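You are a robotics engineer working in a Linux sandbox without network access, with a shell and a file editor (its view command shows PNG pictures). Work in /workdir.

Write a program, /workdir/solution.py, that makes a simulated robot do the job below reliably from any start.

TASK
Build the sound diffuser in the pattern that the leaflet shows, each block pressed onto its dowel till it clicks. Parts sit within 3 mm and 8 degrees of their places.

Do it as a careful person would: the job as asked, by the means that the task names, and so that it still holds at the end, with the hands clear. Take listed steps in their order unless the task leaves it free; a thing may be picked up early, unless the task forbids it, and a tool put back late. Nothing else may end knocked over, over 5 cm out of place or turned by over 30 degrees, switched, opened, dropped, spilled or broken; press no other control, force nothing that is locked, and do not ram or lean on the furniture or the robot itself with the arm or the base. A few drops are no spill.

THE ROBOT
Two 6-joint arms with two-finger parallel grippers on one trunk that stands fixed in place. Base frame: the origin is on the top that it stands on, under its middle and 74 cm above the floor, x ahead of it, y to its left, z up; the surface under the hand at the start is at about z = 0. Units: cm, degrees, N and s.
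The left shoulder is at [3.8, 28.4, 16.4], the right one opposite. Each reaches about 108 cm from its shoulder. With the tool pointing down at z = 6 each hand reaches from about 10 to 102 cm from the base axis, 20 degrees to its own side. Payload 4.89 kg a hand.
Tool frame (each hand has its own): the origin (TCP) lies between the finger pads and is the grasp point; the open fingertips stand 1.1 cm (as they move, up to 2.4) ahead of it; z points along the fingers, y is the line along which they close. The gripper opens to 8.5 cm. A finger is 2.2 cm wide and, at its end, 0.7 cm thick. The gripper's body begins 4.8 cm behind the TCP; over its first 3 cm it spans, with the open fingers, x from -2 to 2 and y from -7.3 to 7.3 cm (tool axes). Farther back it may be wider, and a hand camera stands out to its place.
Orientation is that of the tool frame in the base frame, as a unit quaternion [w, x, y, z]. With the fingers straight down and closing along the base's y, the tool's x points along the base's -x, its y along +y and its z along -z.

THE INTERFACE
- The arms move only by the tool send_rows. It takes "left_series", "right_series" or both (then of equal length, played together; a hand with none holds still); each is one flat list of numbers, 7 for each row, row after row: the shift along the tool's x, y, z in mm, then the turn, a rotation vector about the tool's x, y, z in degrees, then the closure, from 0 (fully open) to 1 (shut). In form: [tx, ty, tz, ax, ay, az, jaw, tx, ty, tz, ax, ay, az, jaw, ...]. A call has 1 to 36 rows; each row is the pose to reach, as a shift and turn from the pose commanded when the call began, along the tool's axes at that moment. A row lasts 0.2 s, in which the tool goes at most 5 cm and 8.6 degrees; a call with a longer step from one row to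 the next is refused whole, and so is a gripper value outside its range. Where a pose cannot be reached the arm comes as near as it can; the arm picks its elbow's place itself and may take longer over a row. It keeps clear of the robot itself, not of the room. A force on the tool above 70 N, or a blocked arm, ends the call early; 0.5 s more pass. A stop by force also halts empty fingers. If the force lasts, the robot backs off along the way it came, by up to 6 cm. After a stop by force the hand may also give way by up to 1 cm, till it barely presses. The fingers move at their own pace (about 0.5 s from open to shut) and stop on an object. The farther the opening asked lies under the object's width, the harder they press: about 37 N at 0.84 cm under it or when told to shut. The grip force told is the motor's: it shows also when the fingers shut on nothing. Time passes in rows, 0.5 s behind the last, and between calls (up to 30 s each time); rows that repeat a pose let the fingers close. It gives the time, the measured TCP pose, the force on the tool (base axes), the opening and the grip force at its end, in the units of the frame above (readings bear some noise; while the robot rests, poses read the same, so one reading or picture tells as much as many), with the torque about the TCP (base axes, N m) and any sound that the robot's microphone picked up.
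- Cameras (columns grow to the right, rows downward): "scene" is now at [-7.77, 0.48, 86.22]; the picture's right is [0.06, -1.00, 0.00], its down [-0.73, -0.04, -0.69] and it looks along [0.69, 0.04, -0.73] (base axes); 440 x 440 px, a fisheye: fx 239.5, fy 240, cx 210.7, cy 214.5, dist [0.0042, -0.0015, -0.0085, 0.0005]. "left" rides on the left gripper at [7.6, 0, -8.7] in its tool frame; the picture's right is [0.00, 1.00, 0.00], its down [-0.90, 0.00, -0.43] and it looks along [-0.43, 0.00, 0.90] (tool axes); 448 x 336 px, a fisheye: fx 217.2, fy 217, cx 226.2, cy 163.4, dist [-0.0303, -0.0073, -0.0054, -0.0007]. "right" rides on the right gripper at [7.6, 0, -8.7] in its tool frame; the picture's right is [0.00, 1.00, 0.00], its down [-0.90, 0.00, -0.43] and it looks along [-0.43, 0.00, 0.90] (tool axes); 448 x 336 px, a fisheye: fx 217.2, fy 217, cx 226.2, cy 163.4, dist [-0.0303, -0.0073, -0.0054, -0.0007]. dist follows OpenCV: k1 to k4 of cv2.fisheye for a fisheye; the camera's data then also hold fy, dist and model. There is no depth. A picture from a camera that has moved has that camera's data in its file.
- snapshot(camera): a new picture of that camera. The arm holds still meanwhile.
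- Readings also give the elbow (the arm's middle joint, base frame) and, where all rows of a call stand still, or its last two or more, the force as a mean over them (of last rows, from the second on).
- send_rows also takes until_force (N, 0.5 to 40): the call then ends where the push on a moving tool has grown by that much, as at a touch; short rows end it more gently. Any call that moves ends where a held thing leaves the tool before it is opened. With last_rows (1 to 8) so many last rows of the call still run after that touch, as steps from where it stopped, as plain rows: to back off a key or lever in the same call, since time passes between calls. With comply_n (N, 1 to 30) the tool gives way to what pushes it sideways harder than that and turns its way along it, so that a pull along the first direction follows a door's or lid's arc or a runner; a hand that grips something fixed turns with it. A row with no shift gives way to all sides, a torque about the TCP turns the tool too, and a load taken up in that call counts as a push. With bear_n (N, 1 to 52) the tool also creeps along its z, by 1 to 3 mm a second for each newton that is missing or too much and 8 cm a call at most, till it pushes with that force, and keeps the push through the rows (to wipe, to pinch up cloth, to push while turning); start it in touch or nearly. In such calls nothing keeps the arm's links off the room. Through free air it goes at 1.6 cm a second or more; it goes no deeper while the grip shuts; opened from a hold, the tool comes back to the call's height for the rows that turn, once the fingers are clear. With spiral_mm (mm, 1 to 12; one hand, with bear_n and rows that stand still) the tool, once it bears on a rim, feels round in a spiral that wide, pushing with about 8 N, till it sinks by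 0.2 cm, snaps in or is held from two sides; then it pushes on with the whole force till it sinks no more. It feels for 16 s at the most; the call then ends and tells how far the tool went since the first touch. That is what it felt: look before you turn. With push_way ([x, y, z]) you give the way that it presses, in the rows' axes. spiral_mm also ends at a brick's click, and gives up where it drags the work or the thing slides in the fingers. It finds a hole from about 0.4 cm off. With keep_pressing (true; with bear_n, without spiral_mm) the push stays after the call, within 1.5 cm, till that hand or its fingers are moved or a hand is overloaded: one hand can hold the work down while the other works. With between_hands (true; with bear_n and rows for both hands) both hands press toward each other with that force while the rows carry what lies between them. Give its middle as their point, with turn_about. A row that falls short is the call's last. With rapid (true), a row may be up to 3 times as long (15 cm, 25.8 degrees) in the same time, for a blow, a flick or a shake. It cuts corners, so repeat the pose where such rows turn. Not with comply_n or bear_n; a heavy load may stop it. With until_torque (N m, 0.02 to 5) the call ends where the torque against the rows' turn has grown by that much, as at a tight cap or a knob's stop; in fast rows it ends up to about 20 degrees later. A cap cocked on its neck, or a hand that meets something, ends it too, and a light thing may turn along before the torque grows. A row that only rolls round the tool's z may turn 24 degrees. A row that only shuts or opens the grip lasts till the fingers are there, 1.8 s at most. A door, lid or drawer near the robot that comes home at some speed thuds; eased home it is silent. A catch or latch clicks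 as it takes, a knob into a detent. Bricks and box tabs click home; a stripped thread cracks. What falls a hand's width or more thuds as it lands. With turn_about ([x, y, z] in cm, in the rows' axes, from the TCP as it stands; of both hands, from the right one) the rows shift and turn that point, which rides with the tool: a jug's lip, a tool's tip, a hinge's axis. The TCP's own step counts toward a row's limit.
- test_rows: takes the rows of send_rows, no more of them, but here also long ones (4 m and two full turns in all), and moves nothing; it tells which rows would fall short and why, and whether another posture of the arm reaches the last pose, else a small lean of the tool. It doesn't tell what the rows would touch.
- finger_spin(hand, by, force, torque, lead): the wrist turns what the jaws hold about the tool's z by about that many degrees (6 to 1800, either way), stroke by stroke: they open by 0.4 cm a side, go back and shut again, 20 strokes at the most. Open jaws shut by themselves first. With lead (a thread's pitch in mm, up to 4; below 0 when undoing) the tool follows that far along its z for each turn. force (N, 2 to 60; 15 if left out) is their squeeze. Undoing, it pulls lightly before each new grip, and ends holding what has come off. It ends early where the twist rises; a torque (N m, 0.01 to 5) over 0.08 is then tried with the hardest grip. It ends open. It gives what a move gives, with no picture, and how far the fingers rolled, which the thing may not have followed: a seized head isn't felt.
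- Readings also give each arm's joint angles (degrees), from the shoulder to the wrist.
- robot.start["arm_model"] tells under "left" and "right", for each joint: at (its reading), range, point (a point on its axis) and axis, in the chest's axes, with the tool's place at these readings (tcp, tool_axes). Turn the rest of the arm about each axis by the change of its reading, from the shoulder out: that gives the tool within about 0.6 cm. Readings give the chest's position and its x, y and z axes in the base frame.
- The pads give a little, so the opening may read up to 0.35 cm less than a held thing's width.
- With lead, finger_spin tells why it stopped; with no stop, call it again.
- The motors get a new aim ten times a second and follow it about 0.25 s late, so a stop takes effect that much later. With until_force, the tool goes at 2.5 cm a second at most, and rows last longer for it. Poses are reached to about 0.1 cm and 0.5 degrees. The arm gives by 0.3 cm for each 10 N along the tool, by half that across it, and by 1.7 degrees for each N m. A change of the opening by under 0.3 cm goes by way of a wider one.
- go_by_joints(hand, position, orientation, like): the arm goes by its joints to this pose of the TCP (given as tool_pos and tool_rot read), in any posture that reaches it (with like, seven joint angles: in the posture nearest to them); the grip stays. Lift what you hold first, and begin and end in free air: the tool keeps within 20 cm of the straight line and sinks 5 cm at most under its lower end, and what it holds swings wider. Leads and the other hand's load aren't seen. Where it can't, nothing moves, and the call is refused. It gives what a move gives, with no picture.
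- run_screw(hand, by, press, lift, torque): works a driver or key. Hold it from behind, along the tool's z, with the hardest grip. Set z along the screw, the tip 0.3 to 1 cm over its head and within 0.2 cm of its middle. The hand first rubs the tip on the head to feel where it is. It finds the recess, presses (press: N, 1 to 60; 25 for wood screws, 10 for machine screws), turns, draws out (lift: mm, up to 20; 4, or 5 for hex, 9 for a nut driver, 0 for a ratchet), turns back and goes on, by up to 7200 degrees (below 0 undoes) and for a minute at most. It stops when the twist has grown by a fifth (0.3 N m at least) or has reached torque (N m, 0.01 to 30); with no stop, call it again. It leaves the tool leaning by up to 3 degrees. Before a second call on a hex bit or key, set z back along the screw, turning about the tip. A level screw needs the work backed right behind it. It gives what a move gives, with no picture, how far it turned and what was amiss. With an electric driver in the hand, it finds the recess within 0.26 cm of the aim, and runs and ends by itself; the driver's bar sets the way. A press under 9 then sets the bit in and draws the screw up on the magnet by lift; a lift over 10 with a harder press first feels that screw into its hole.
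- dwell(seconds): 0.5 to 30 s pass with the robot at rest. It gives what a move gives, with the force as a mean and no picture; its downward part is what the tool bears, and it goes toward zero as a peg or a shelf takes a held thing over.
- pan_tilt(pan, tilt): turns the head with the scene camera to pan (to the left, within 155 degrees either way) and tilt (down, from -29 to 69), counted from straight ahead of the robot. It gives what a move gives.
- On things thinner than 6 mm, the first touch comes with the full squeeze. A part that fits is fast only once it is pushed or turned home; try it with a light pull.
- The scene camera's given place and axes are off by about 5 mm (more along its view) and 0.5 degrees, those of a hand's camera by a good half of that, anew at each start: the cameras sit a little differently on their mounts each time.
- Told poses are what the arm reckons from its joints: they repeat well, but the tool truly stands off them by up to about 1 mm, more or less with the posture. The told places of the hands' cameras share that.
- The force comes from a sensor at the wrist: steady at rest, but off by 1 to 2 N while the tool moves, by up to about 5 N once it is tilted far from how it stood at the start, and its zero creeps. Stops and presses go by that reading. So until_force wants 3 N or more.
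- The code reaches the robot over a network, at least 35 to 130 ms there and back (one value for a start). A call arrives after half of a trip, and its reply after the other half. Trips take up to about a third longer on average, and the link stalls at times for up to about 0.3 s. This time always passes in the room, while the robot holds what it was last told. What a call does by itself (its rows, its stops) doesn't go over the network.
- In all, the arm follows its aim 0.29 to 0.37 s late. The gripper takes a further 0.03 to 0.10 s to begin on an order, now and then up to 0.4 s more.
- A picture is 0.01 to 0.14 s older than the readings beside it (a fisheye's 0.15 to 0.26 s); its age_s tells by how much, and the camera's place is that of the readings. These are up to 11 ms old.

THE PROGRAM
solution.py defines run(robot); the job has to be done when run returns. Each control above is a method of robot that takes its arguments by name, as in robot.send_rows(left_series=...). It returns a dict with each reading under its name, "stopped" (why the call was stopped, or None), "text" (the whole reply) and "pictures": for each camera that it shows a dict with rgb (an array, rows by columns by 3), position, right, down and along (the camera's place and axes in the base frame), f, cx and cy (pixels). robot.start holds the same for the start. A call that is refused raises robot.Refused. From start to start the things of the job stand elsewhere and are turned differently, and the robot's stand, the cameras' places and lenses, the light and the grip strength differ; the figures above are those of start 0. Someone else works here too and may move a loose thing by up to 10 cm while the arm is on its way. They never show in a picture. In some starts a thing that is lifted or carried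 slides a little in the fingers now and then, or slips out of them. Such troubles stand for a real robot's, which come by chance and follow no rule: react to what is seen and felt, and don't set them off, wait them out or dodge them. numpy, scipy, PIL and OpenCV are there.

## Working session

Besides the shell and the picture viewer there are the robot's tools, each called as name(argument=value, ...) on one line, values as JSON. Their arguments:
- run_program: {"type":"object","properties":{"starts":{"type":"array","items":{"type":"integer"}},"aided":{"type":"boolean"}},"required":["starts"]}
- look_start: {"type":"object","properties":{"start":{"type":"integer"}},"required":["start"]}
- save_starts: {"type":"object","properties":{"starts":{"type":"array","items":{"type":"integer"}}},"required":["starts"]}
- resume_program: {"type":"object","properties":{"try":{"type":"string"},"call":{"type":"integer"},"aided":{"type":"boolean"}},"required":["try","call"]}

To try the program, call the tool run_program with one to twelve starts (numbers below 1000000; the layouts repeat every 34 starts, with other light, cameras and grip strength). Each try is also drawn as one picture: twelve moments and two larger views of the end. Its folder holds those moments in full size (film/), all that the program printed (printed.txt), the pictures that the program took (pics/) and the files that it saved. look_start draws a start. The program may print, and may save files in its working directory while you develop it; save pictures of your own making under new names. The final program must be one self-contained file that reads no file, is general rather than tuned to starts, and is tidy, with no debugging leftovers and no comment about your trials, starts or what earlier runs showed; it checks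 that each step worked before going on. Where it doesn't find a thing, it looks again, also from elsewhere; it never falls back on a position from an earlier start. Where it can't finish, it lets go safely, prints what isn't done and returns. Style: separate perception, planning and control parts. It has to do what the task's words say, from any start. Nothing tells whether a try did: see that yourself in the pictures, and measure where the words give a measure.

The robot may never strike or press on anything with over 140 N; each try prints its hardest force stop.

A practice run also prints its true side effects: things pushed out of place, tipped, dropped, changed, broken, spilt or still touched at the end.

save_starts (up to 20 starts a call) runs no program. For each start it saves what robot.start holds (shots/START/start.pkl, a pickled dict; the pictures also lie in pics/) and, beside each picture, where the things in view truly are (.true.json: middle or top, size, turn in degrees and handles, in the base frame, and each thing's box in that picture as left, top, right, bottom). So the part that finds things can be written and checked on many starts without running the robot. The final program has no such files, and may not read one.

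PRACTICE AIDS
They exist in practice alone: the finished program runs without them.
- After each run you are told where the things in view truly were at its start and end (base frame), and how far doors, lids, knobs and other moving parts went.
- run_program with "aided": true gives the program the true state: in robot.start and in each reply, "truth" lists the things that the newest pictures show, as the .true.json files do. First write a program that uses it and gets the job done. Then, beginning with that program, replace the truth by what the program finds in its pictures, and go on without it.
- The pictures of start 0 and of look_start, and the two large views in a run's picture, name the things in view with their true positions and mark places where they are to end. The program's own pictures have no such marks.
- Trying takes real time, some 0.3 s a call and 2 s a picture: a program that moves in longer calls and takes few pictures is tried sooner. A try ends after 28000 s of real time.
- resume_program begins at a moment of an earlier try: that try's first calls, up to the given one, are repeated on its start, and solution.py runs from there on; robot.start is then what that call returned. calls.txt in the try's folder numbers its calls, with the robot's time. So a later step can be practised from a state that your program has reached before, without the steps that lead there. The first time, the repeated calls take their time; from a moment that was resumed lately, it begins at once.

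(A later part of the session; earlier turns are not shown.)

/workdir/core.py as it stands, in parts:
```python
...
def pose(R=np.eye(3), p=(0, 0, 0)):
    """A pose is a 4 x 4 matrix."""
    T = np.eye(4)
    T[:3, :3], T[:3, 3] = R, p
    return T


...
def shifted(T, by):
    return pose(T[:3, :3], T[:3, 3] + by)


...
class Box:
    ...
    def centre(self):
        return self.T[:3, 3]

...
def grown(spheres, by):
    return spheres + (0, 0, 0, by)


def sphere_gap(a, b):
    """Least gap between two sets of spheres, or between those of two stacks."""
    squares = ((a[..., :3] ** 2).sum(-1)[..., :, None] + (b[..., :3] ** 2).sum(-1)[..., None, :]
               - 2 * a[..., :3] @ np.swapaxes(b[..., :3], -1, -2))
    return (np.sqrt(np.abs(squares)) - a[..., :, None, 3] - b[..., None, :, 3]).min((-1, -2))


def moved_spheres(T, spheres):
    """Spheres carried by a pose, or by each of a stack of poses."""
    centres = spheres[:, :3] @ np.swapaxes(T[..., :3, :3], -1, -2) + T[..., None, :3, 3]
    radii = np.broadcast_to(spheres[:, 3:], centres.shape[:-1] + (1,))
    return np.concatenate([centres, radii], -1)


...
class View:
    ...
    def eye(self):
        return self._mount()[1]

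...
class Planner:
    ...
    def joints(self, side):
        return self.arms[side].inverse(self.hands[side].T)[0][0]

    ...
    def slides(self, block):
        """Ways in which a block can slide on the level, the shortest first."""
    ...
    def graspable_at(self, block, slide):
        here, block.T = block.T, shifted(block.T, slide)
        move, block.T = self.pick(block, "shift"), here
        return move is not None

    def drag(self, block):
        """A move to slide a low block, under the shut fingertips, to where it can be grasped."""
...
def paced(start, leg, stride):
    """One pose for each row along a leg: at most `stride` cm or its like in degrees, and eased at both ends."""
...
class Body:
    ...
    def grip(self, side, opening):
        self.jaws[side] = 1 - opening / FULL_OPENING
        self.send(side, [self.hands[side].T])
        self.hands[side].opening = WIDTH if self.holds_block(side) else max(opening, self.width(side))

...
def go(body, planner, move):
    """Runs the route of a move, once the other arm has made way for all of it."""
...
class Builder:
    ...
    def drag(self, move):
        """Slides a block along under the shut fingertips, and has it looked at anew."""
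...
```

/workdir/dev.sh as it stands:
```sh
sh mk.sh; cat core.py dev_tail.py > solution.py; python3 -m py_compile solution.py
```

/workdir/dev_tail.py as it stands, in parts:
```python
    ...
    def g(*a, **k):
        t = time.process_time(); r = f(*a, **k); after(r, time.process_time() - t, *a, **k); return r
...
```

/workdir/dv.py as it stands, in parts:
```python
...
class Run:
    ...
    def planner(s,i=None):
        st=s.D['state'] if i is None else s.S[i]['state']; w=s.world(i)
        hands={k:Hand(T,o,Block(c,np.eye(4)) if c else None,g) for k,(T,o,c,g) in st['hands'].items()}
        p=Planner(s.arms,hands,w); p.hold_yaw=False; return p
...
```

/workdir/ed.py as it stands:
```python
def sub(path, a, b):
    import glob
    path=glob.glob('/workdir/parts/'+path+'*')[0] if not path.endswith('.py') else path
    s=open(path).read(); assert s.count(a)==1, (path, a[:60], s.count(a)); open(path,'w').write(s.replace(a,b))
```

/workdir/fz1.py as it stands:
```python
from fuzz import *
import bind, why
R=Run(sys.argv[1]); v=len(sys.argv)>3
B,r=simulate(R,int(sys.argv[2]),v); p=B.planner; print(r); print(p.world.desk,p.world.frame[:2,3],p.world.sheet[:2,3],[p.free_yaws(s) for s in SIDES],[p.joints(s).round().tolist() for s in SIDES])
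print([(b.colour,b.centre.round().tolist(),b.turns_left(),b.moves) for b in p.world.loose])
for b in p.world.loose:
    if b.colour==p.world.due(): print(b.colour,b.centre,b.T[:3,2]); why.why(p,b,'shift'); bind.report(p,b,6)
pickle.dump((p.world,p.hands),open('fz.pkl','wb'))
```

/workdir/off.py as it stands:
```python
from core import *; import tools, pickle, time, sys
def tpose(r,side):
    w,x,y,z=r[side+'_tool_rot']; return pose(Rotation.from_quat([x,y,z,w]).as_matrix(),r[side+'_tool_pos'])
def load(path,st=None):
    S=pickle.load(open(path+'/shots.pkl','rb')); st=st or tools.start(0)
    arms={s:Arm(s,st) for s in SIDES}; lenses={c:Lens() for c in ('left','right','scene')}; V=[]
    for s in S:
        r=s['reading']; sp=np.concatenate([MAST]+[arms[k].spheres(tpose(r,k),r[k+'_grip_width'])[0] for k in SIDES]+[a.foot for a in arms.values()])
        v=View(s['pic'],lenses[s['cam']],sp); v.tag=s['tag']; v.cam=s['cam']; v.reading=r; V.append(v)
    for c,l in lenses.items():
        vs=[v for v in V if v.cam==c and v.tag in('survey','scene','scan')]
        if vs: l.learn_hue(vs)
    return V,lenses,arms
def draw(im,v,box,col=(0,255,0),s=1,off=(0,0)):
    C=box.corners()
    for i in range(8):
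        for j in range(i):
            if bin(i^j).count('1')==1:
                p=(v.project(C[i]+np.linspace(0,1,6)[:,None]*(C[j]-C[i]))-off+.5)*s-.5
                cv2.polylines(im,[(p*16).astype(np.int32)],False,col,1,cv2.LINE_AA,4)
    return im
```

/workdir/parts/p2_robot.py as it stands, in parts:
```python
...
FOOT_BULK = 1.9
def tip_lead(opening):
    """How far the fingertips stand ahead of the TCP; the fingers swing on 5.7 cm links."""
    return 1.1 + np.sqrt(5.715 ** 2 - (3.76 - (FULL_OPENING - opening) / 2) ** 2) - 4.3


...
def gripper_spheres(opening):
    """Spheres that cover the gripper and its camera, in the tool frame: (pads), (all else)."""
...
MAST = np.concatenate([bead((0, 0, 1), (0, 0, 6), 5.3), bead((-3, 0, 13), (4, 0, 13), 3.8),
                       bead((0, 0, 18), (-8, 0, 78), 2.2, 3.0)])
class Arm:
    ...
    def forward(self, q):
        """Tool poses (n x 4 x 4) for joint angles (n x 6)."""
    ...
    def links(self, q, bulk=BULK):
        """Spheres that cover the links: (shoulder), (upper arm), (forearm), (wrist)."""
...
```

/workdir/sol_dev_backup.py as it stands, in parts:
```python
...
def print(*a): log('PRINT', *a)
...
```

```bash
cd /workdir; cat > e1.py <<'E'
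from ed import sub
sub('p5', '''            tools = np.array([shifted(pose(R), touch - R @ (-1.1 * np.sign(R[2, 0]) * (abs(R[2, 0]) > 0.1), 0, tip_lead(0))) for R in turns])
''', '''            tools = np.array([pose(R, touch - R @ lowest_tip(R)) for R in turns])
''')
sub('p5', '''def centred(grasp):''', '''def lowest_tip(R):
    """The lowest point of the shut fingertips in the tool frame, when the tool is turned by R."""
    return np.array([*(-np.sign(np.round(R[2, :2], 1)) * (1.1, 0.6)), tip_lead(0)])


def centred(grasp):''')
E
python3 e1.py && ./dev.sh; timeout 250 python3 fz1.py 016_start2 0 v | head -30 | cut -c1-120 & timeout 250 python3 fuzz.py 0 1 1 7 9 3; wait
```

```text
take right blue [28.09  3.49  3.45] 1 23
take left cream [41.89 10.89  2.6 ] 0 0
take left cream [47.58 26.08  2.6 ] 0 0
take right cream [ 53.22 -44.48   1.5 ] 0 0
take left orange [16.75  6.33  3.18] 0 16
take left orange [ 31.27 -49.51   3.85] 0 32
take left orange [41.   13.5   3.85] 0 0
take right black [ 20.16 -37.09   6.35] 0 32
DRAG right orange [ 14.67 -56.36   2.25] [8. 0. 0.] 30
take right orange [ 22.67 -56.36   2.25] 1 45
take right orange [23.5  13.5   3.35] 1 45
take left orange [23.5  13.5   3.85] 0 0
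take left blue [32.02 23.57  5.1 ] 0 0
take right blue [ 27.38 -26.14   5.1 ] 0 0
take right blue [ 41.  -29.    5.1] 0 0
take right black [ 44.76 -51.87   6.35] 0 0
take left black [42.5  35.95  6.35] 0 0
take right black [ 38.5  -41.5    6.35] 0 0
placed 12 takes 18 drops 0 setbacks 1 cpu 27 
(np.float64(-69.0), np.float64(48.0)) [34.07 -8.42] [ 52.  -11.3] [(np.float64(-140.0), np.float64(140.0)), (np.float64(
[]
4 of 4 mean takes 16.5 cpu 18.0
```

run_program(starts=[2,7,21,22,23,24,25,26])

```text
start 2: the program ran to its end; ended at 1517 s after 695 calls; force stops 0; side effects: none; picture: runs/017_start2/film.png
truly, at the start (base frame, cm): diffuser frame middle [34.1, -6.8, 1.6], turned 0.0 degrees; diffuser block middle [47.6, 26.1, 2.6], turned -78.0 degrees; diffuser block middle [53.3, -44.5, 1.5], turned 17.0 degrees; diffuser block middle [41.9, 10.9, 2.6], turned -50.0 degrees; diffuser block middle [14.7, -56.4, 2.3], turned 48.0 degrees; diffuser block middle [32.0, 23.6, 5.1], turned 178.0 degrees; diffuser block middle [27.4, -26.1, 5.1], turned 5.0 degrees; diffuser block middle [28.1, 3.5, 3.5], turned 179.0 degrees; diffuser block middle [31.3, -49.5, 3.9], turned -90.0 degrees; diffuser block middle [16.8, 6.4, 3.3], turned -14.0 degrees; diffuser block middle [20.2, -37.1, 6.4], turned -175.0 degrees; diffuser block middle [42.5, 36.0, 6.4], turned -6.0 degrees; diffuser block middle [44.8, -51.9, 6.4], turned -121.0 degrees; diffuser leaflet middle [61.4, -9.9, 13.3], turned -88.0 degrees; block board middle [33.5, -38.5, 0.6], turned -90.0 degrees; block board middle [33.5, 22.5, 0.6], turned -90.0 degrees
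truly, at the end (base frame, cm): diffuser frame middle [34.0, -6.8, 1.6], turned 0.0 degrees; diffuser block middle [31.7, -8.4, 3.5], turned -90.0 degrees; diffuser block middle [27.0, -13.1, 3.5], turned 90.0 degrees; diffuser block middle [36.4, -3.7, 3.5], turned -90.0 degrees; diffuser block middle [14.9, -56.4, 2.3], turned 48.0 degrees; diffuser block middle [32.0, 23.6, 5.1], turned 178.0 degrees; diffuser block middle [27.4, -26.1, 5.1], turned 5.0 degrees; diffuser block middle [41.1, -29.1, 5.1], turned 150.0 degrees; diffuser block middle [27.0, -3.7, 4.8], turned 90.0 degrees; diffuser block middle [41.1, -8.4, 4.8], turned 90.0 degrees; diffuser block middle [38.6, -41.5, 6.4], turned 150.0 degrees; diffuser block middle [42.5, 36.0, 6.4], turned -6.0 degrees; diffuser block middle [44.8, -51.9, 6.4], turned -121.0 degrees
truly, parts that move: film viewer take-up reel turns from 0 (shut) to 360 (open) degrees: 0 at the start, 0 to 0 on the way, 0 at the end

start 7: the program ran to its end; ended at 928 s after 469 calls; force stops 0; side effects: none; picture: runs/017_start7/film.png
truly, at the start (base frame, cm): diffuser frame middle [39.2, -3.8, 1.6], turned -89.0 degrees; diffuser block middle [31.6, 20.4, 2.6], turned -12.0 degrees; diffuser block middle [24.4, -38.6, 2.6], turned -176.0 degrees; diffuser block middle [45.1, 11.3, 2.0], turned -96.0 degrees; diffuser block middle [50.3, -46.7, 3.9], turned 115.0 degrees; diffuser block middle [23.5, 9.7, 2.8], turned 152.0 degrees; diffuser block middle [60.1, -27.4, 2.3], turned -72.0 degrees; diffuser block middle [35.7, 31.4, 5.1], turned 122.0 degrees; diffuser block middle [35.3, -45.2, 3.9], turned 51.0 degrees; diffuser block middle [45.9, 30.7, 3.9], turned 84.0 degrees;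 diffuser block middle [31.8, -16.2, 4.5], turned -89.0 degrees; diffuser block middle [54.6, 49.7, 2.3], turned -32.0 degrees; diffuser block middle [44.3, -27.5, 6.4], turned 157.0 degrees; diffuser leaflet middle [65.7, 2.0, 13.3], turned -92.0 degrees; block board middle [38.3, 27.6, 0.6], turned -91.0 degrees; block board middle [38.5, -33.5, 0.6], turned -90.0 degrees
truly, at the end (base frame, cm): diffuser frame middle [39.0, -3.9, 1.6], turned -89.0 degrees; diffuser block middle [32.6, 3.0, 3.5], turned -89.0 degrees; diffuser block middle [37.4, -1.6, 3.5], turned -89.0 degrees; diffuser block middle [42.2, -6.2, 3.5], turned -89.0 degrees; diffuser block middle [37.6, -11.0, 4.8], turned 91.0 degrees; diffuser block middle [42.3, -10.9, 6.0], turned 91.0 degrees; diffuser block middle [37.5, -6.3, 6.0], turned -179.0 degrees; diffuser block middle [32.7, -1.7, 6.0], turned 91.0 degrees; diffuser block middle [32.8, -6.4, 4.8], turned -179.0 degrees; diffuser block middle [42.0, 3.2, 4.8], turned 91.0 degrees; diffuser block middle [42.1, -1.5, 7.3], turned 1.0 degrees; diffuser block middle [37.3, 3.1, 7.3], turned 1.0 degrees; diffuser block middle [32.9, -11.1, 7.3], turned -179.0 degrees
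truly, parts that move: film viewer take-up reel turns from 0 (shut) to 360 (open) degrees: 0 at the start, 0 to 0 on the way, 0 at the end; gear table second top drawer slides from 0 (shut) to 400 (open) mm: 0 at the start, 0 to 0 on the way, 0 at the end

start 21: the program ran to its end; ended at 819 s after 389 calls; force stops 0; side effects: none; picture: runs/017_start21/film.png
truly, at the start (base frame, cm): diffuser frame middle [35.9, 1.6, 1.6], turned -170.0 degrees; diffuser block middle [30.7, 45.8, 2.6], turned -51.0 degrees; diffuser block middle [28.2, -29.8, 2.6], turned 91.0 degrees; diffuser block middle [19.1, 15.5, 1.5], turned 91.0 degrees; diffuser block middle [38.5, -44.9, 3.4], turned 45.0 degrees; diffuser block middle [45.5, 21.8, 5.1], turned 160.0 degrees; diffuser block middle [41.7, -18.0, 5.1], turned -76.0 degrees; diffuser block middle [20.1, 41.2, 4.0], turned 160.0 degrees; diffuser block middle [56.2, -39.4, 3.4], turned 166.0 degrees; diffuser block middle [30.3, 14.4, 2.3], turned -176.0 degrees; diffuser block middle [46.3, -26.6, 6.4], turned -56.0 degrees; diffuser block middle [48.4, 31.2, 6.4], turned 27.0 degrees; diffuser block middle [15.3, -29.1, 2.3], turned -173.0 degrees; diffuser leaflet middle [65.4, -1.8, 13.3], turned -90.0 degrees; block board middle [38.5, 32.5, 0.6], turned -90.0 degrees; block board middle [38.5, -28.5, 0.6], turned -90.0 degrees
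truly, at the end (base frame, cm): diffuser frame middle [35.8, 1.7, 1.6], turned -170.0 degrees; diffuser block middle [37.9, 3.6, 3.5], turned -80.0 degrees; diffuser block middle [34.1, -1.8, 3.5], turned 10.0 degrees; diffuser block middle [41.7, 9.1, 3.5], turned 101.0 degrees; diffuser block middle [43.3, -0.1, 4.8], turned -170.0 degrees; diffuser block middle [37.0, 8.3, 6.0], turned 100.0 degrees; diffuser block middle [29.5, -2.7, 6.0], turned -79.0 degrees; diffuser block middle [33.2, 2.8, 6.0], turned 100.0 degrees; diffuser block middle [28.6, 1.9, 4.8], turned 11.0 degrees; diffuser block middle [32.4, 7.4, 4.8], turned 10.0 degrees; diffuser block middle [42.5, 4.5, 7.3], turned -79.0 degrees; diffuser block middle [38.7, -1.0, 7.3], turned -80.0 degrees; diffuser block middle [27.8, 6.6, 7.3], turned 100.0 degrees
truly, parts that move: film viewer take-up reel turns from 0 (shut) to 360 (open) degrees: 0 at the start, 0 to 0 on the way, 0 at the end

start 22: the program ran to its end; ended at 711 s after 352 calls; force stops 0; side effects: none; picture: runs/017_start22/film.png
truly, at the start (base frame, cm): diffuser frame middle [26.6, -2.5, 1.6], turned -1.0 degrees; diffuser block middle [28.4, 12.9, 2.6], turned 62.0 degrees; diffuser block middle [23.9, -32.3, 2.6], turned -149.0 degrees; diffuser block middle [22.8, 23.5, 2.6], turned -14.0 degrees; diffuser block middle [24.2, -47.9, 3.9], turned 73.0 degrees; diffuser block middle [37.0, 24.4, 5.1], turned 107.0 degrees; diffuser block middle [45.4, -20.9, 4.0], turned -82.0 degrees; diffuser block middle [36.4, 13.7, 5.1], turned 42.0 degrees; diffuser block middle [38.1, -39.9, 3.9], turned 17.0 degrees; diffuser block middle [56.7, 31.6, 2.3], turned 69.0 degrees; diffuser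 block middle [47.2, -37.7, 6.4], turned 0.0 degrees; diffuser block middle [50.2, -10.9, 5.3], turned -58.0 degrees; diffuser block middle [40.9, -60.4, 2.3], turned 154.0 degrees; diffuser leaflet middle [66.1, -2.4, 13.3], turned -89.0 degrees; block board middle [37.1, -37.2, 0.6], turned -93.0 degrees; block board middle [36.4, 25.6, 0.6], turned -88.0 degrees
truly, at the end (base frame, cm): diffuser frame middle [26.6, -2.7, 1.6], turned -1.0 degrees; diffuser block middle [29.0, 0.4, 3.5], turned 89.0 degrees; diffuser block middle [19.4, -8.8, 3.5], turned -1.0 degrees; diffuser block middle [24.2, -4.2, 3.5], turned -1.0 degrees; diffuser block middle [33.6, -4.4, 4.8], turned 89.0 degrees; diffuser block middle [24.1, -8.9, 6.0], turned -1.0 degrees; diffuser block middle [33.7, 0.3, 6.0], turned -1.0 degrees; diffuser block middle [28.9, -4.3, 6.0], turned -1.0 degrees; diffuser block middle [19.6, 0.6, 4.8], turned 180.0 degrees; diffuser block middle [28.8, -9.0, 4.8], turned -1.0 degrees; diffuser block middle [33.5, -9.1, 7.3], turned -1.0 degrees; diffuser block middle [24.3, 0.5, 7.3], turned -1.0 degrees; diffuser block middle [19.5, -4.1, 7.3], turned 89.0 degrees
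truly, parts that move: film viewer take-up reel turns from 0 (shut) to 360 (open) degrees: 0 at the start, 0 to 0 on the way, 0 at the end

start 23: the program ran to its end; ended at 706 s after 344 calls; force stops 0; side effects: none; picture: runs/017_start23/film.png
truly, at the start (base frame, cm): diffuser frame middle [37.0, -13.0, 1.6], turned -90.0 degrees; diffuser block middle [23.6, 20.5, 2.6], turned -119.0 degrees; diffuser block middle [50.7, -12.9, 1.5], turned -88.0 degrees; diffuser block middle [33.1, 32.4, 2.4], turned 27.0 degrees; diffuser block middle [38.8, -57.9, 3.9], turned -165.0 degrees; diffuser block middle [39.3, 17.3, 5.1], turned -123.0 degrees; diffuser block middle [22.9, -13.8, 4.0], turned 178.0 degrees; diffuser block middle [47.5, 9.4, 5.1], turned -163.0 degrees; diffuser block middle [34.5, -45.7, 3.9], turned -38.0 degrees; diffuser block middle [41.1, 30.9, 3.9], turned 102.0 degrees; diffuser block middle [26.3, -50.2, 6.4], turned 118.0 degrees; diffuser block middle [63.9, 21.7, 2.3], turned -103.0 degrees; diffuser block middle [25.3, -37.5, 6.4], turned 165.0 degrees; diffuser leaflet middle [66.9, -9.1, 13.3], turned -91.0 degrees; block board middle [38.5, 17.5, 0.6], turned -90.0 degrees; block board middle [35.6, -44.7, 0.6], turned -93.0 degrees
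truly, at the end (base frame, cm): diffuser frame middle [36.8, -13.0, 1.6], turned -90.0 degrees; diffuser block middle [35.2, -10.6, 3.5], turned -91.0 degrees; diffuser block middle [39.9, -15.4, 3.5], turned -90.0 degrees; diffuser block middle [30.6, -5.9, 3.5], turned -91.0 degrees; diffuser block middle [35.1, -20.0, 4.8], turned 179.0 degrees; diffuser block middle [30.5, -10.6, 6.0], turned 180.0 degrees; diffuser block middle [39.8, -20.1, 6.0], turned 180.0 degrees; diffuser block middle [35.2, -15.3, 6.0], turned 179.0 degrees; diffuser block middle [30.5, -15.3, 4.8], turned -1.0 degrees; diffuser block middle [40.0, -6.0, 4.8], turned 90.0 degrees; diffuser block middle [39.9, -10.7, 7.3], turned -91.0 degrees; diffuser block middle [35.3, -5.9, 7.3], turned -1.0 degrees; diffuser block middle [30.4, -20.0, 7.3], turned -91.0 degrees
truly, parts that move: film viewer take-up reel turns from 0 (shut) to 360 (open) degrees: 0 at the start, 0 to 0 on the way, 0 at the end

start 24: the program ran to its end; ended at 894 s after 432 calls; force stops 0; side effects: none; picture: runs/017_start24/film.png
truly, at the start (base frame, cm): diffuser frame middle [40.5, 3.7, 1.6], turned 103.0 degrees; diffuser block middle [30.8, 52.7, 2.3], turned 29.0 degrees; diffuser block middle [22.8, 6.3, 1.5], turned -180.0 degrees; diffuser block middle [38.7, 24.7, 2.6], turned -168.0 degrees; diffuser block middle [22.8, -18.0, 3.9], turned 96.0 degrees; diffuser block middle [19.0, 42.7, 4.0], turned 7.0 degrees; diffuser block middle [36.3, -14.2, 5.1], turned 18.0 degrees; diffuser block middle [44.0, 57.5, 2.3], turned -107.0 degrees; diffuser block middle [35.8, -25.9, 3.9], turned -118.0 degrees; diffuser block middle [51.9, 46.9, 3.9], turned 133.0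 degrees; diffuser block middle [21.5, -1.3, 5.3], turned 139.0 degrees; diffuser block middle [28.6, 43.6, 6.4], turned 126.0 degrees; diffuser leaflet middle [66.0, 2.9, 13.3], turned -91.0 degrees; block board middle [34.6, -26.8, 0.6], turned -85.0 degrees; block board middle [38.5, 37.5, 0.6], turned -90.0 degrees
truly, at the end (base frame, cm): diffuser frame middle [40.6, 3.7, 1.6], turned 103.0 degrees; diffuser block middle [37.0, 5.3, 3.5], turned -167.0 degrees; diffuser block middle [48.2, -1.8, 3.5], turned -168.0 degrees; diffuser block middle [42.6, 1.8, 3.5], turned 103.0 degrees; diffuser block middle [39.1, -3.8, 4.8], turned 12.0 degrees; diffuser block middle [41.6, 6.4, 6.0], turned 13.0 degrees; diffuser block middle [47.2, 2.8, 6.0], turned 13.0 degrees; diffuser block middle [36.0, 9.9, 6.0], turned 13.0 degrees; diffuser block middle [40.5, 10.9, 4.8], turned -77.0 degrees; diffuser block middle [46.2, 7.4, 4.8], turned 102.0 degrees; diffuser block middle [43.7, -2.8, 7.3], turned 103.0 degrees; diffuser block middle [45.1, 12.0, 7.3], turned 103.0 degrees; diffuser block middle [38.0, 0.7, 7.3], turned 13.0 degrees
truly, parts that move: film viewer take-up reel turns from 0 (shut) to 360 (open) degrees: 0 at the start, 0 to 0 on the way, 0 at the end; gear table second top drawer slides from 0 (shut) to 400 (open) mm: 0 at the start, 0 to 0 on the way, 0 at the end

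start 25: the program ran to its end; ended at 760 s after 378 calls; force stops 0; side effects: none; picture: runs/017_start25/film.png
truly, at the start (base frame, cm): diffuser frame middle [34.2, 1.6, 1.6], turned 169.0 degrees; diffuser block middle [55.3, 28.4, 2.2], turned -57.0 degrees; diffuser block middle [19.3, -36.0, 1.5], turned 2.0 degrees; diffuser block middle [26.2, 18.3, 2.6], turned 34.0 degrees; diffuser block middle [57.0, -44.2, 3.3], turned -145.0 degrees; diffuser block middle [41.2, 26.7, 5.1], turned -115.0 degrees; diffuser block middle [50.5, -13.1, 2.3], turned -117.0 degrees; diffuser block middle [56.3, 41.1, 4.5], turned 46.0 degrees; diffuser block middle [43.4, -27.6, 3.9], turned -44.0 degrees; diffuser block middle [19.4, 29.5, 3.3], turned -130.0 degrees; diffuser block middle [20.1, -17.5, 5.3], turned -139.0 degrees; diffuser block middle [46.2, 52.4, 2.3], turned -25.0 degrees; diffuser block middle [14.1, -26.5, 2.3], turned -33.0 degrees; diffuser leaflet middle [66.5, -12.3, 13.3], turned -87.0 degrees; block board middle [37.7, 30.0, 0.6], turned -89.0 degrees; block board middle [38.5, -33.5, 0.6], turned -90.0 degrees
truly, at the end (base frame, cm): diffuser frame middle [34.0, 1.5, 1.6], turned 168.0 degrees; diffuser block middle [36.7, 2.6, 3.5], turned -102.0 degrees; diffuser block middle [31.1, -1.1, 3.5], turned 169.0 degrees; diffuser block middle [42.2, 6.3, 3.5], turned -12.0 degrees; diffuser block middle [27.4, 4.5, 4.8], turned -101.0 degrees; diffuser block middle [37.6, 7.2, 6.0], turned 168.0 degrees; diffuser block middle [32.1, 3.5, 6.0], turned 168.0 degrees; diffuser block middle [26.5, -0.1, 6.0], turned -101.0 degrees; diffuser block middle [33.0, 8.1, 4.8], turned -11.0 degrees; diffuser block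 middle [40.3, -2.9, 4.8], turned 78.0 degrees; diffuser block middle [41.3, 1.7, 7.3], turned 78.0 degrees; diffuser block middle [35.7, -2.0, 7.3], turned -101.0 degrees; diffuser block middle [28.4, 9.1, 7.3], turned 169.0 degrees
truly, parts that move: film viewer take-up reel turns from 0 (shut) to 360 (open) degrees: 0 at the start, 0 to 0 on the way, 0 at the end

start 26: the program ran to its end; ended at 783 s after 387 calls; force stops 0; side effects: none; picture: runs/017_start26/film.png
truly, at the start (base frame, cm): diffuser frame middle [34.8, 3.0, 1.6], turned 87.0 degrees; diffuser block middle [25.0, 50.2, 2.6], turned -138.0 degrees; diffuser block middle [26.0, -37.3, 2.6], turned -97.0 degrees; diffuser block middle [49.4, 16.7, 1.5], turned 109.0 degrees; diffuser block middle [37.7, -36.4, 3.9], turned -45.0 degrees; diffuser block middle [37.0, 51.1, 5.1], turned 90.0 degrees; diffuser block middle [35.5, -14.5, 5.1], turned 178.0 degrees; diffuser block middle [41.1, 56.3, 2.3], turned 130.0 degrees; diffuser block middle [17.8, -31.2, 2.3], turned -70.0 degrees; diffuser block middle [19.6, 37.0, 2.8], turned -60.0 degrees; diffuser block middle [19.0, -1.2, 5.3], turned 16.0 degrees; diffuser block middle [27.8, 19.6, 5.3], turned -88.0 degrees; diffuser block middle [37.3, -26.4, 6.4], turned -159.0 degrees; block board middle [38.5, 37.5, 0.6], turned -90.0 degrees; diffuser leaflet middle [66.4, 4.7, 13.3], turned -86.0 degrees; block board middle [38.5, -23.5, 0.6], turned -90.0 degrees
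truly, at the end (base frame, cm): diffuser frame middle [34.7, 3.0, 1.6], turned 87.0 degrees; diffuser block middle [31.7, 5.5, 3.5], turned -3.0 degrees; diffuser block middle [36.2, 0.5, 3.5], turned -92.0 degrees; diffuser block middle [40.7, -4.4, 3.5], turned 177.0 degrees; diffuser block middle [36.7, 9.9, 4.8], turned -3.0 degrees; diffuser block middle [32.0, 10.2, 6.0], turned -3.0 degrees; diffuser block middle [40.9, 0.3, 6.0], turned 88.0 degrees; diffuser block middle [36.4, 5.2, 6.0], turned -93.0 degrees; diffuser block middle [41.1, 5.0, 4.8], turned 87.0 degrees; diffuser block middle [31.3, -3.9, 4.8], turned -93.0 degrees; diffuser block middle [41.3, 9.7, 7.3], turned 87.0 degrees; diffuser block middle [31.5, 0.8, 7.3], turned 177.0 degrees; diffuser block middle [36.0, -4.1, 7.4], turned 87.0 degrees
truly, parts that move: film viewer take-up reel turns from 0 (shut) to 360 (open) degrees: 0 at the start, 0 to 0 on the way, 0 at the end
```

```bash
cd /workdir; ./sm 017 110 8 | grep -v "All twelve"; ./tl 017_start2 430 800 "held|frame \(|hole|ERR|tracked|look_at" 170 | head -50
```

```text
== 017_start2
[457 p58] a move was refused: series must be a list of 7 to 252 entries
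[1509 p125] Stopping: DEV LIMIT
[1517 p125] Not done: the dowels at (row, column) [(0, 1), (0, 3), (1, 0), (1, 2), (2, 1), (2, 2), (2, 3)] hav
[1517 p125] END placed 5 calls 504 real 1508 cpu 316
== 017_start21
[149 p31] LOSE cream[28.12 -29.79 2.6] t0 s0.93
[149 p31] the cream block wasn't grasped
[819 p84] END placed 12 calls 307 real 655 cpu 44
== 017_start22
[711 p77] END placed 12 calls 277 real 620 cpu 40
== 017_start23
[561 p65] LOSE black[63.93 21.68 2.25] t90 s0.97
[561 p65] the black block isn't where it was
[706 p82] END placed 12 calls 264 real 620 cpu 42
== 017_start24
[490 p59] SHORT r [19.4 41. 7.16] [19.61, 39.51, 8.19] [62.9, 49.0, 0.0, 93.8, 195.4, 61.3, 159.5] t: 489.7
[491 p59] SHORT r [19.4 41. 7.16] [19.61, 39.51, 8.18] [62.9, 49.0, 0.0, 93.8, 195.4, 61.3, 159.5] t: 490.8
[492 p59] SHORT r [20.17 35.12 10.87] [20.41, 33.59, 11.91] [59.4, 40.1, 0.0, 104.6, 196.1, 58.5, 157.1] t: 49
[492 p59] the right hand didn't arrive: None
[524 p61] LOSE blue[44.07 57.5 2.25] t90 s0.98
[524 p61] the blue block wasn't grasped
[894 p95] END placed 12 calls 339 real 747 cpu 65
== 017_start25
[760 p84] END placed 12 calls 296 real 632 cpu 45
== 017_start26
[379 p52] The orange block has slipped out of the right hand.
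[783 p88] END placed 12 calls 301 real 690 cpu 47
== 017_start7
[372 p53] the left hand didn't arrive: stopped in row 15 (left hand): the held thing left the tool; the comman
[372 p53] The orange block has slipped out of the left hand.
[485 p63] the left hand didn't arrive: stopped in row 7 (left hand): the held thing left the tool; the command
[485 p63] The blue block has slipped out of the left hand.
[807 p94] LOSE black[54.67 49.7 2.25] t90 s0.94
[807 p94] the black block wasn't grasped
[928 p107] END placed 12 calls 364 real 804 cpu 57
[437 p57] pick (right, orange[14.59 -56.32 2.25] t90 s0.90, 0, tilt, 42, pitch, 117) 2.4s
[437 p57] pick (right, orange[14.59 -56.32 2.25] t90 s0.90, 0, tilt, 42, pitch, 117) 2.4s
[445 p58] pick (right, orange[14.61 -56.3 2.25] t90 s0.90, 0, tilt, 42, pitch, 117) 2.5s
[457 p58] send r 4 p [14.62, -55.97, 6.99] F [-2.6, -2.7, 2.4] w 0.0 9 (right hand): F by as None
[457 p58] PRINT Trying again: a move was refused: series must be a list of 7 to 252 entries
[457 p58] pick (right, orange[14.61 -56.3 2.25] t90 s0.90, 0, tilt, 42, pitch, 117) 2.5s
[462 p59] pick (right, orange[14.61 -56.3 2.25] t90 s0.90, 0, tilt, 42, pitch, 117) 2.6s
[474 p59] send r 4 p [14.65, -55.92, 7.0] F [-2.0, -3.1, 2.0] w 0.0 9 (right hand): F by as None
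[474 p59] PRINT Trying again: a move was refused: series must be a list of 7 to 252 entries
[474 p59] pick (right, orange[14.61 -56.3 2.25] t90 s0.90, 0, tilt, 42, pitch, 117) 2.4s
[479 p60] pick (right, orange[14.61 -56.29 2.25] t90 s0.90, 0, tilt, 42, pitch, 117) 2.5s
[491 p60] send r 4 p [14.61, -55.97, 7.01] F [-2.3, -3.1, 1.7] w 0.0 10 (right hand): F by a None
[491 p60] PRINT Trying again: a move was refused: series must be a list of 7 to 252 entries
[491 p60] pick (right, orange[14.61 -56.29 2.25] t90 s0.90, 0, tilt, 42, pitch, 117) 2.7s
[496 p61] pick (right, orange[14.57 -56.3 2.25] t90 s0.90, 0, tilt, 42, pitch, 117) 2.5s
[508 p61] send r 4 p [14.6, -55.94, 6.99] F [-1.9, -2.5, 2.2] w 0.0 10 (right hand): F by a None
[508 p61] PRINT Trying again: a move was refused: series must be a list of 7 to 252 entries
[508 p61] pick (right, orange[14.57 -56.3 2.25] t90 s0.90, 0, tilt, 42, pitch, 117) 2.7s
[514 p62] pick (right, orange[14.57 -56.3 2.25] t90 s0.90, 0, tilt, 42, pitch, 117) 2.6s
[525 p62] send r 4 p [14.6, -55.92, 7.01] F [-2.0, -3.4, 2.3] w 0.0 10 (right hand): F by a None
[525 p62] PRINT Trying again: a move was refused: series must be a list of 7 to 252 entries
[525 p62] pick (right, orange[14.57 -56.3 2.25] t90 s0.90, 0, tilt, 42, pitch, 117) 2.6s
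[530 p63] pick (right, orange[14.58 -56.29 2.25] t90 s0.90, 0, tilt, 42, pitch, 117) 2.7s
[542 p63] send r 4 p [14.56, -55.98, 7.0] F [-2.4, -3.7, 2.3] w 0.0 9 (right hand): F by as None
[542 p63] PRINT Trying again: a move was refused: series must be a list of 7 to 252 entries
[542 p63] pick (right, orange[14.58 -56.29 2.25] t90 s0.90, 0, tilt, 42, pitch, 117) 2.7s
[548 p64] pick (right, orange[14.59 -56.3 2.25] t90 s0.90, 0, tilt, 42, pitch, 117) 2.6s
[559 p64] send r 4 p [14.6, -55.93, 6.99] F [-2.4, -2.9, 1.9] w 0.0 10 (right hand): F by a None
[559 p64] PRINT Trying again: a move was refused: series must be a list of 7 to 252 entries
[559 p64] pick (right, orange[14.59 -56.3 2.25] t90 s0.90, 0, tilt, 42, pitch, 117) 2.7s
[565 p65] pick (right, orange[14.6 -56.29 2.25] t90 s0.90, 0, tilt, 42, pitch, 117) 2.5s
[576 p65] send r 4 p [14.6, -55.97, 7.01] F [-1.6, -3.1, 2.3] w 0.0 10 (right hand): F by a None
[576 p65] PRINT Trying again: a move was refused: series must be a list of 7 to 252 entries
[576 p65] pick (right, orange[14.6 -56.29 2.25] t90 s0.90, 0, tilt, 42, pitch, 117) 2.6s
[582 p66] pick (right, orange[14.61 -56.29 2.25] t90 s0.90, 0, tilt, 42, pitch, 117) 2.4s
[593 p66] send r 4 p [14.64, -55.95, 6.99] F [-2.4, -3.2, 2.1] w 0.0 9 (right hand): F by as None
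[593 p66] PRINT Trying again: a move was refused: series must be a list of 7 to 252 entries
[593 p66] pick (right, orange[14.61 -56.29 2.25] t90 s0.90, 0, tilt, 42, pitch, 117) 2.5s
[598 p67] pick (right, orange[14.62 -56.29 2.25] t90 s0.90, 0, tilt, 42, pitch, 117) 2.4s
[610 p67] send r 4 p [14.65, -55.9, 6.99] F [-2.2, -3.2, 1.8] w 0.0 10 (right hand): F by a None
[610 p67] PRINT Trying again: a move was refused: series must be a list of 7 to 252 entries
[610 p67] pick (right, orange[14.62 -56.29 2.25] t90 s0.90, 0, tilt, 42, pitch, 117) 2.5s
[615 p68] pick (right, orange[14.62 -56.28 2.25] t90 s0.90, 0, tilt, 42, pitch, 117) 2.5s
[627 p68] send r 4 p [14.61, -55.97, 7.02] F [-2.2, -3.2, 2.0] w 0.0 10 (right hand): F by a None
[627 p68] PRINT Trying again: a move was refused: series must be a list of 7 to 252 entries
[627 p68] pick (right, orange[14.62 -56.28 2.25] t90 s0.90, 0, tilt, 42, pitch, 117) 2.5s
[632 p69] pick (right, orange[14.62 -56.28 2.25] t90 s0.90, 0, tilt, 42, pitch, 116) 2.5s
[644 p69] send r 4 p [14.56, -55.96, 7.01] F [-2.1, -2.8, 2.4] w 0.0 9 (right hand): F by as None
[644 p69] PRINT Trying again: a move was refused: series must be a list of 7 to 252 entries
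[644 p69] pick (right, orange[14.62 -56.28 2.25] t90 s0.90, 0, tilt, 42, pitch, 116) 2.5s
```

```bash
cd /workdir; cat > t10.py <<'E'
from dv import *
R=Run('017_start2'); p=R.planner(57); w=p.world
b=[b for b in w.loose if b.colour=='orange'][0]; print(b.centre,b.T[:3,2],w.desk,[(x.colour,x.centre.round()) for x in w.loose])
for s in p.slides(b): print(s,[p.graspable_at(b,k*s) for k in (1,.7)])
m=p.drag(b); print(m.slide,m.goal[:3,2],p.joints('right'))
E
python3 t10.py; ./tl 017_start24 470 500 "held|frame \(|hole|ERR" 260; python3 - <<'E'
import sys; sys.path.insert(0,'/workdir')
from dv import *
R=Run('017_start24'); print(R.arms['right'].limits)
E
```

```text
[ 14.59 -56.32   2.25] [-0.67 -0.74 -0.  ] (np.float64(-69.0), np.float64(48.0)) [('orange', array([ 15., -56.,   2.])), ('blue', array([32., 24.,  5.])), ('blue', array([ 27., -26.,   5.])), ('black', array([ 45., -52.,   6.])), ('black', array([42., 36.,  6.])), ('blue', array([ 41., -29.,   5.])), ('black', array([ 38., -41.,   6.]))]
[-5.66 -5.66  0.  ] [False, False]
[-3.06 -7.39  0.  ] [False, False]
[-0. -8.  0.] [False, False]
[ 3.06 -7.39  0.  ] [False, False]
[ 5.66 -5.66  0.  ] [False, False]
[ 7.39 -3.06  0.  ] [False, False]
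[11.09 -4.59  0.  ] [True, False]
[14.78 -6.12  0.  ] [True, True]
[14.78 -6.12  0.  ] [-0.67  0.   -0.74] [-49.58 -16.09 139.04  92.67 120.63 138.89]
[476 p58] SHORT r [19.37 40.96 7.16] [19.56, 39.46, 8.15] [63.0, 49.1, 0.0, 93.9, 195.9, 61.5, 160.4] t: 476.1
[477 p58] SHORT r [19.37 40.96 7.16] [19.56, 39.46, 8.14] [63.0, 49.1, 0.0, 93.9, 195.9, 61.5, 160.4] t: 477.2
[479 p58] SHORT r [20.12 35.07 10.87] [20.32, 33.55, 11.79] [59.6, 40.2, 0.0, 104.7, 196.7, 58.8, 158.0] t: 479.0
[479 p58] PRINT Trying again: the right hand didnt arrive: None
[479 p58] pick (right, blue[19.15 42.7 4.] t0 s0.89, 5.6, tilt, 58, pitch, 58) 0.9s
[482 p59] tracked blue[19.18 42.74 4.] t0 s0.89 True 13
[482 p59] pick (right, blue[19.18 42.74 4.] t0 s0.89, 5.6, tilt, 58, pitch, 58) 0.8s
[490 p59] SHORT r [19.4 41. 7.16] [19.61, 39.51, 8.19] [62.9, 49.0, 0.0, 93.8, 195.4, 61.3, 159.5] t: 489.7
[491 p59] SHORT r [19.4 41. 7.16] [19.61, 39.51, 8.18] [62.9, 49.0, 0.0, 93.8, 195.4, 61.3, 159.5] t: 490.8
[492 p59] SHORT r [20.17 35.12 10.87] [20.41, 33.59, 11.91] [59.4, 40.1, 0.0, 104.6, 196.1, 58.5, 157.1] t: 492.5
[492 p59] PRINT Trying again: the right hand didnt arrive: None
[492 p59] pick (left, blue[44.05 57.48 2.25] t90 s0.98, 7.4, tilt, 0, pitch, 90) 0.9s
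[[-170.  170.]
 [ -95.  112.]
 [   2.  164.]
 [ -66.  273.]
 [-170.  170.]
 [-175.  175.]]
```

```bash
cd /workdir; cat > e1.py <<'E'
from ed import sub
sub('p6', '''paced(T, [shifted(T, slide)], 0.5), 6)''', '''paced(T, [shifted(T, slide)], 0.55), 6)''')
sub('p7', '''        block.examined, block.support = False, 0.0
        self.planner.drags += 1
''', '''        block.examined, block.support = False, 0.0
''')
sub('p7', '''        go(body, self.planner, move)
        body.grip(side, 0)
''', '''        self.planner.drags += 1
        go(body, self.planner, move)
        body.grip(side, 0)
''')
E
python3 e1.py && ./dev.sh; cat > t10.py <<'E'
from dv import *
print(len(paced(np.eye(4),[shifted(np.eye(4),16*X)],0.55))+4)
R=Run('017_start24'); p=R.planner(58); w=p.world; arm=p.arms['right']
print(p.joints('left'))
for q in ([62.9, 49.0, 93.8, 195.4, 61.3, 159.5],[59.4, 40.1, 104.6, 196.1, 58.5, 157.1]):
    q=np.array([q]); T=arm.forward(q)[0]; print(T[:3,3])
    names='housing upper fore wrist'.split(); L=dict(zip(names,[g[0] for g in arm.links(q)])); L['hand']=moved_spheres(T,np.concatenate(gripper_spheres(5.6)))
    la=p.arms['left']; O=dict(zip(['l'+n for n in names],[g[0] for g in la.links(p.joints('left')[None])])); O['mast']=grown(MAST,FOOT_BULK/2); O['lfoot']=grown(la.foot,FOOT_BULK); O['rfoot']=grown(arm.foot,FOOT_BULK)
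    print([(a,b,round(float(sphere_gap(L[a],O[b])),1)) for a in L for b in O if sphere_gap(L[a],O[b])<5])
    print([(a,b,round(float(sphere_gap(L[a],L[b])),1)) for a,b in (('hand','fore'),('hand','upper'),('wrist','upper'))], 'lowest',{a:round(float((L[a][:,2]-L[a][:,3]).min()),1) for a in L})
E
python3 t10.py; sed -n 1,40p selfc.py
```

```text
35
[44.99 -4.99 59.97 54.98 90.   -0.01]
[19.59 39.46  8.12]
[('housing', 'rfoot', -12.2), ('upper', 'mast', 2.0), ('upper', 'rfoot', -2.4), ('fore', 'mast', 1.5), ('hand', 'lhousing', 4.1), ('hand', 'lfoot', 1.4)]
[('hand', 'fore', 11.4), ('hand', 'upper', 32.5), ('wrist', 'upper', 22.2)] lowest {'housing': 8.0, 'upper': 10.4, 'fore': 7.8, 'wrist': 6.2, 'hand': 6.2}
[20.44 33.56 11.87]
[('housing', 'rfoot', -12.2), ('upper', 'mast', 4.9), ('upper', 'rfoot', -2.4), ('fore', 'mast', 4.4), ('hand', 'lfoot', 4.8)]
[('hand', 'fore', 11.6), ('hand', 'upper', 32.2), ('wrist', 'upper', 22.1)] lowest {'housing': 8.0, 'upper': 10.9, 'fore': 11.6, 'wrist': 10.1, 'hand': 10.0}
from dv import *
import re, collections
out,ms=pickle.load(open('runs/012_start0/bound.pkl','rb')); st=tools.start(0); arms={k:Arm(k,st) for k in SIDES}
S=[]
for side,kind,Q,txt in out:
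    m=re.search(r"rows? (\d+)[^\n]*?would meet the robot's body",txt); first=re.search(r"rows? (\d+)",txt)
    if m and first.group(1)==m.group(1):
        k=int(m.group(1))-1
        if k>9: S.append((side,Q[k-1],Q[k]))
    elif not first: S.append((side,Q[-1],None))
def parts(side,q):
    a=arms[side]; q=q[None]; T=a.forward(q)[0]; h,u,f,w=[g[0] for g in a.links(q)]
    pads,rest=gripper_spheres(8.5); cam=rest[:,0]>4; body=(rest[:,2]<-10.5)&~cam
    A={'pads':moved_spheres(T,pads),'cam':moved_spheres(T,rest[cam]),'link':moved_spheres(T,rest[~cam&~body]),'body':moved_spheres(T,rest[body]),'wrist':w,'fore':f}
    B={'footlow':a.foot[:2],'foot':a.foot[2:],'ball':np.array([[*a.shoulder_ball(q[:,0])[0],8.65]]),'hous':h[:-2],'upper':u[:6],'mast':MAST,'ofoot':arms[other(side)].foot}
    G={(i,j):float(sphere_gap(x,y)) for i,x in A.items() for j,y in B.items() if not(i=='fore' and j in('ball','hous','upper'))}
    G['upper','mast']=float(sphere_gap(u,MAST)); G['hand','fore']=float(sphere_gap(np.concatenate([A[k] for k in('pads','cam','link','body')]),f))
    return G
if __name__=='__main__':
    print(len(S),sum(s[2] is not None for s in S), collections.Counter(re.sub(r'\d+','N',t[3])[:70] for t in out).most_common(4))
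    ok=[parts(s,a) for s,a,b in S]; bad=[parts(s,b) if b is not None else None for s,a,b in S]
    keys=list(ok[0]); O=np.array([[g[k] for k in keys] for g in ok]); Bd=np.array([[g[k] for k in keys] for g in bad if g])
    lo=np.percentile(O,0.3,axis=0)
    which=(Bd-lo).argmin(1)
    for i,k in enumerate(keys):
        v=Bd[which==i,i]
        if len(v)>2: print(k,'least ok %.1f'%O[:,i].min(),'n',len(v),'bad pct',np.percentile(v,[10,50,90,100]).round(1))
```

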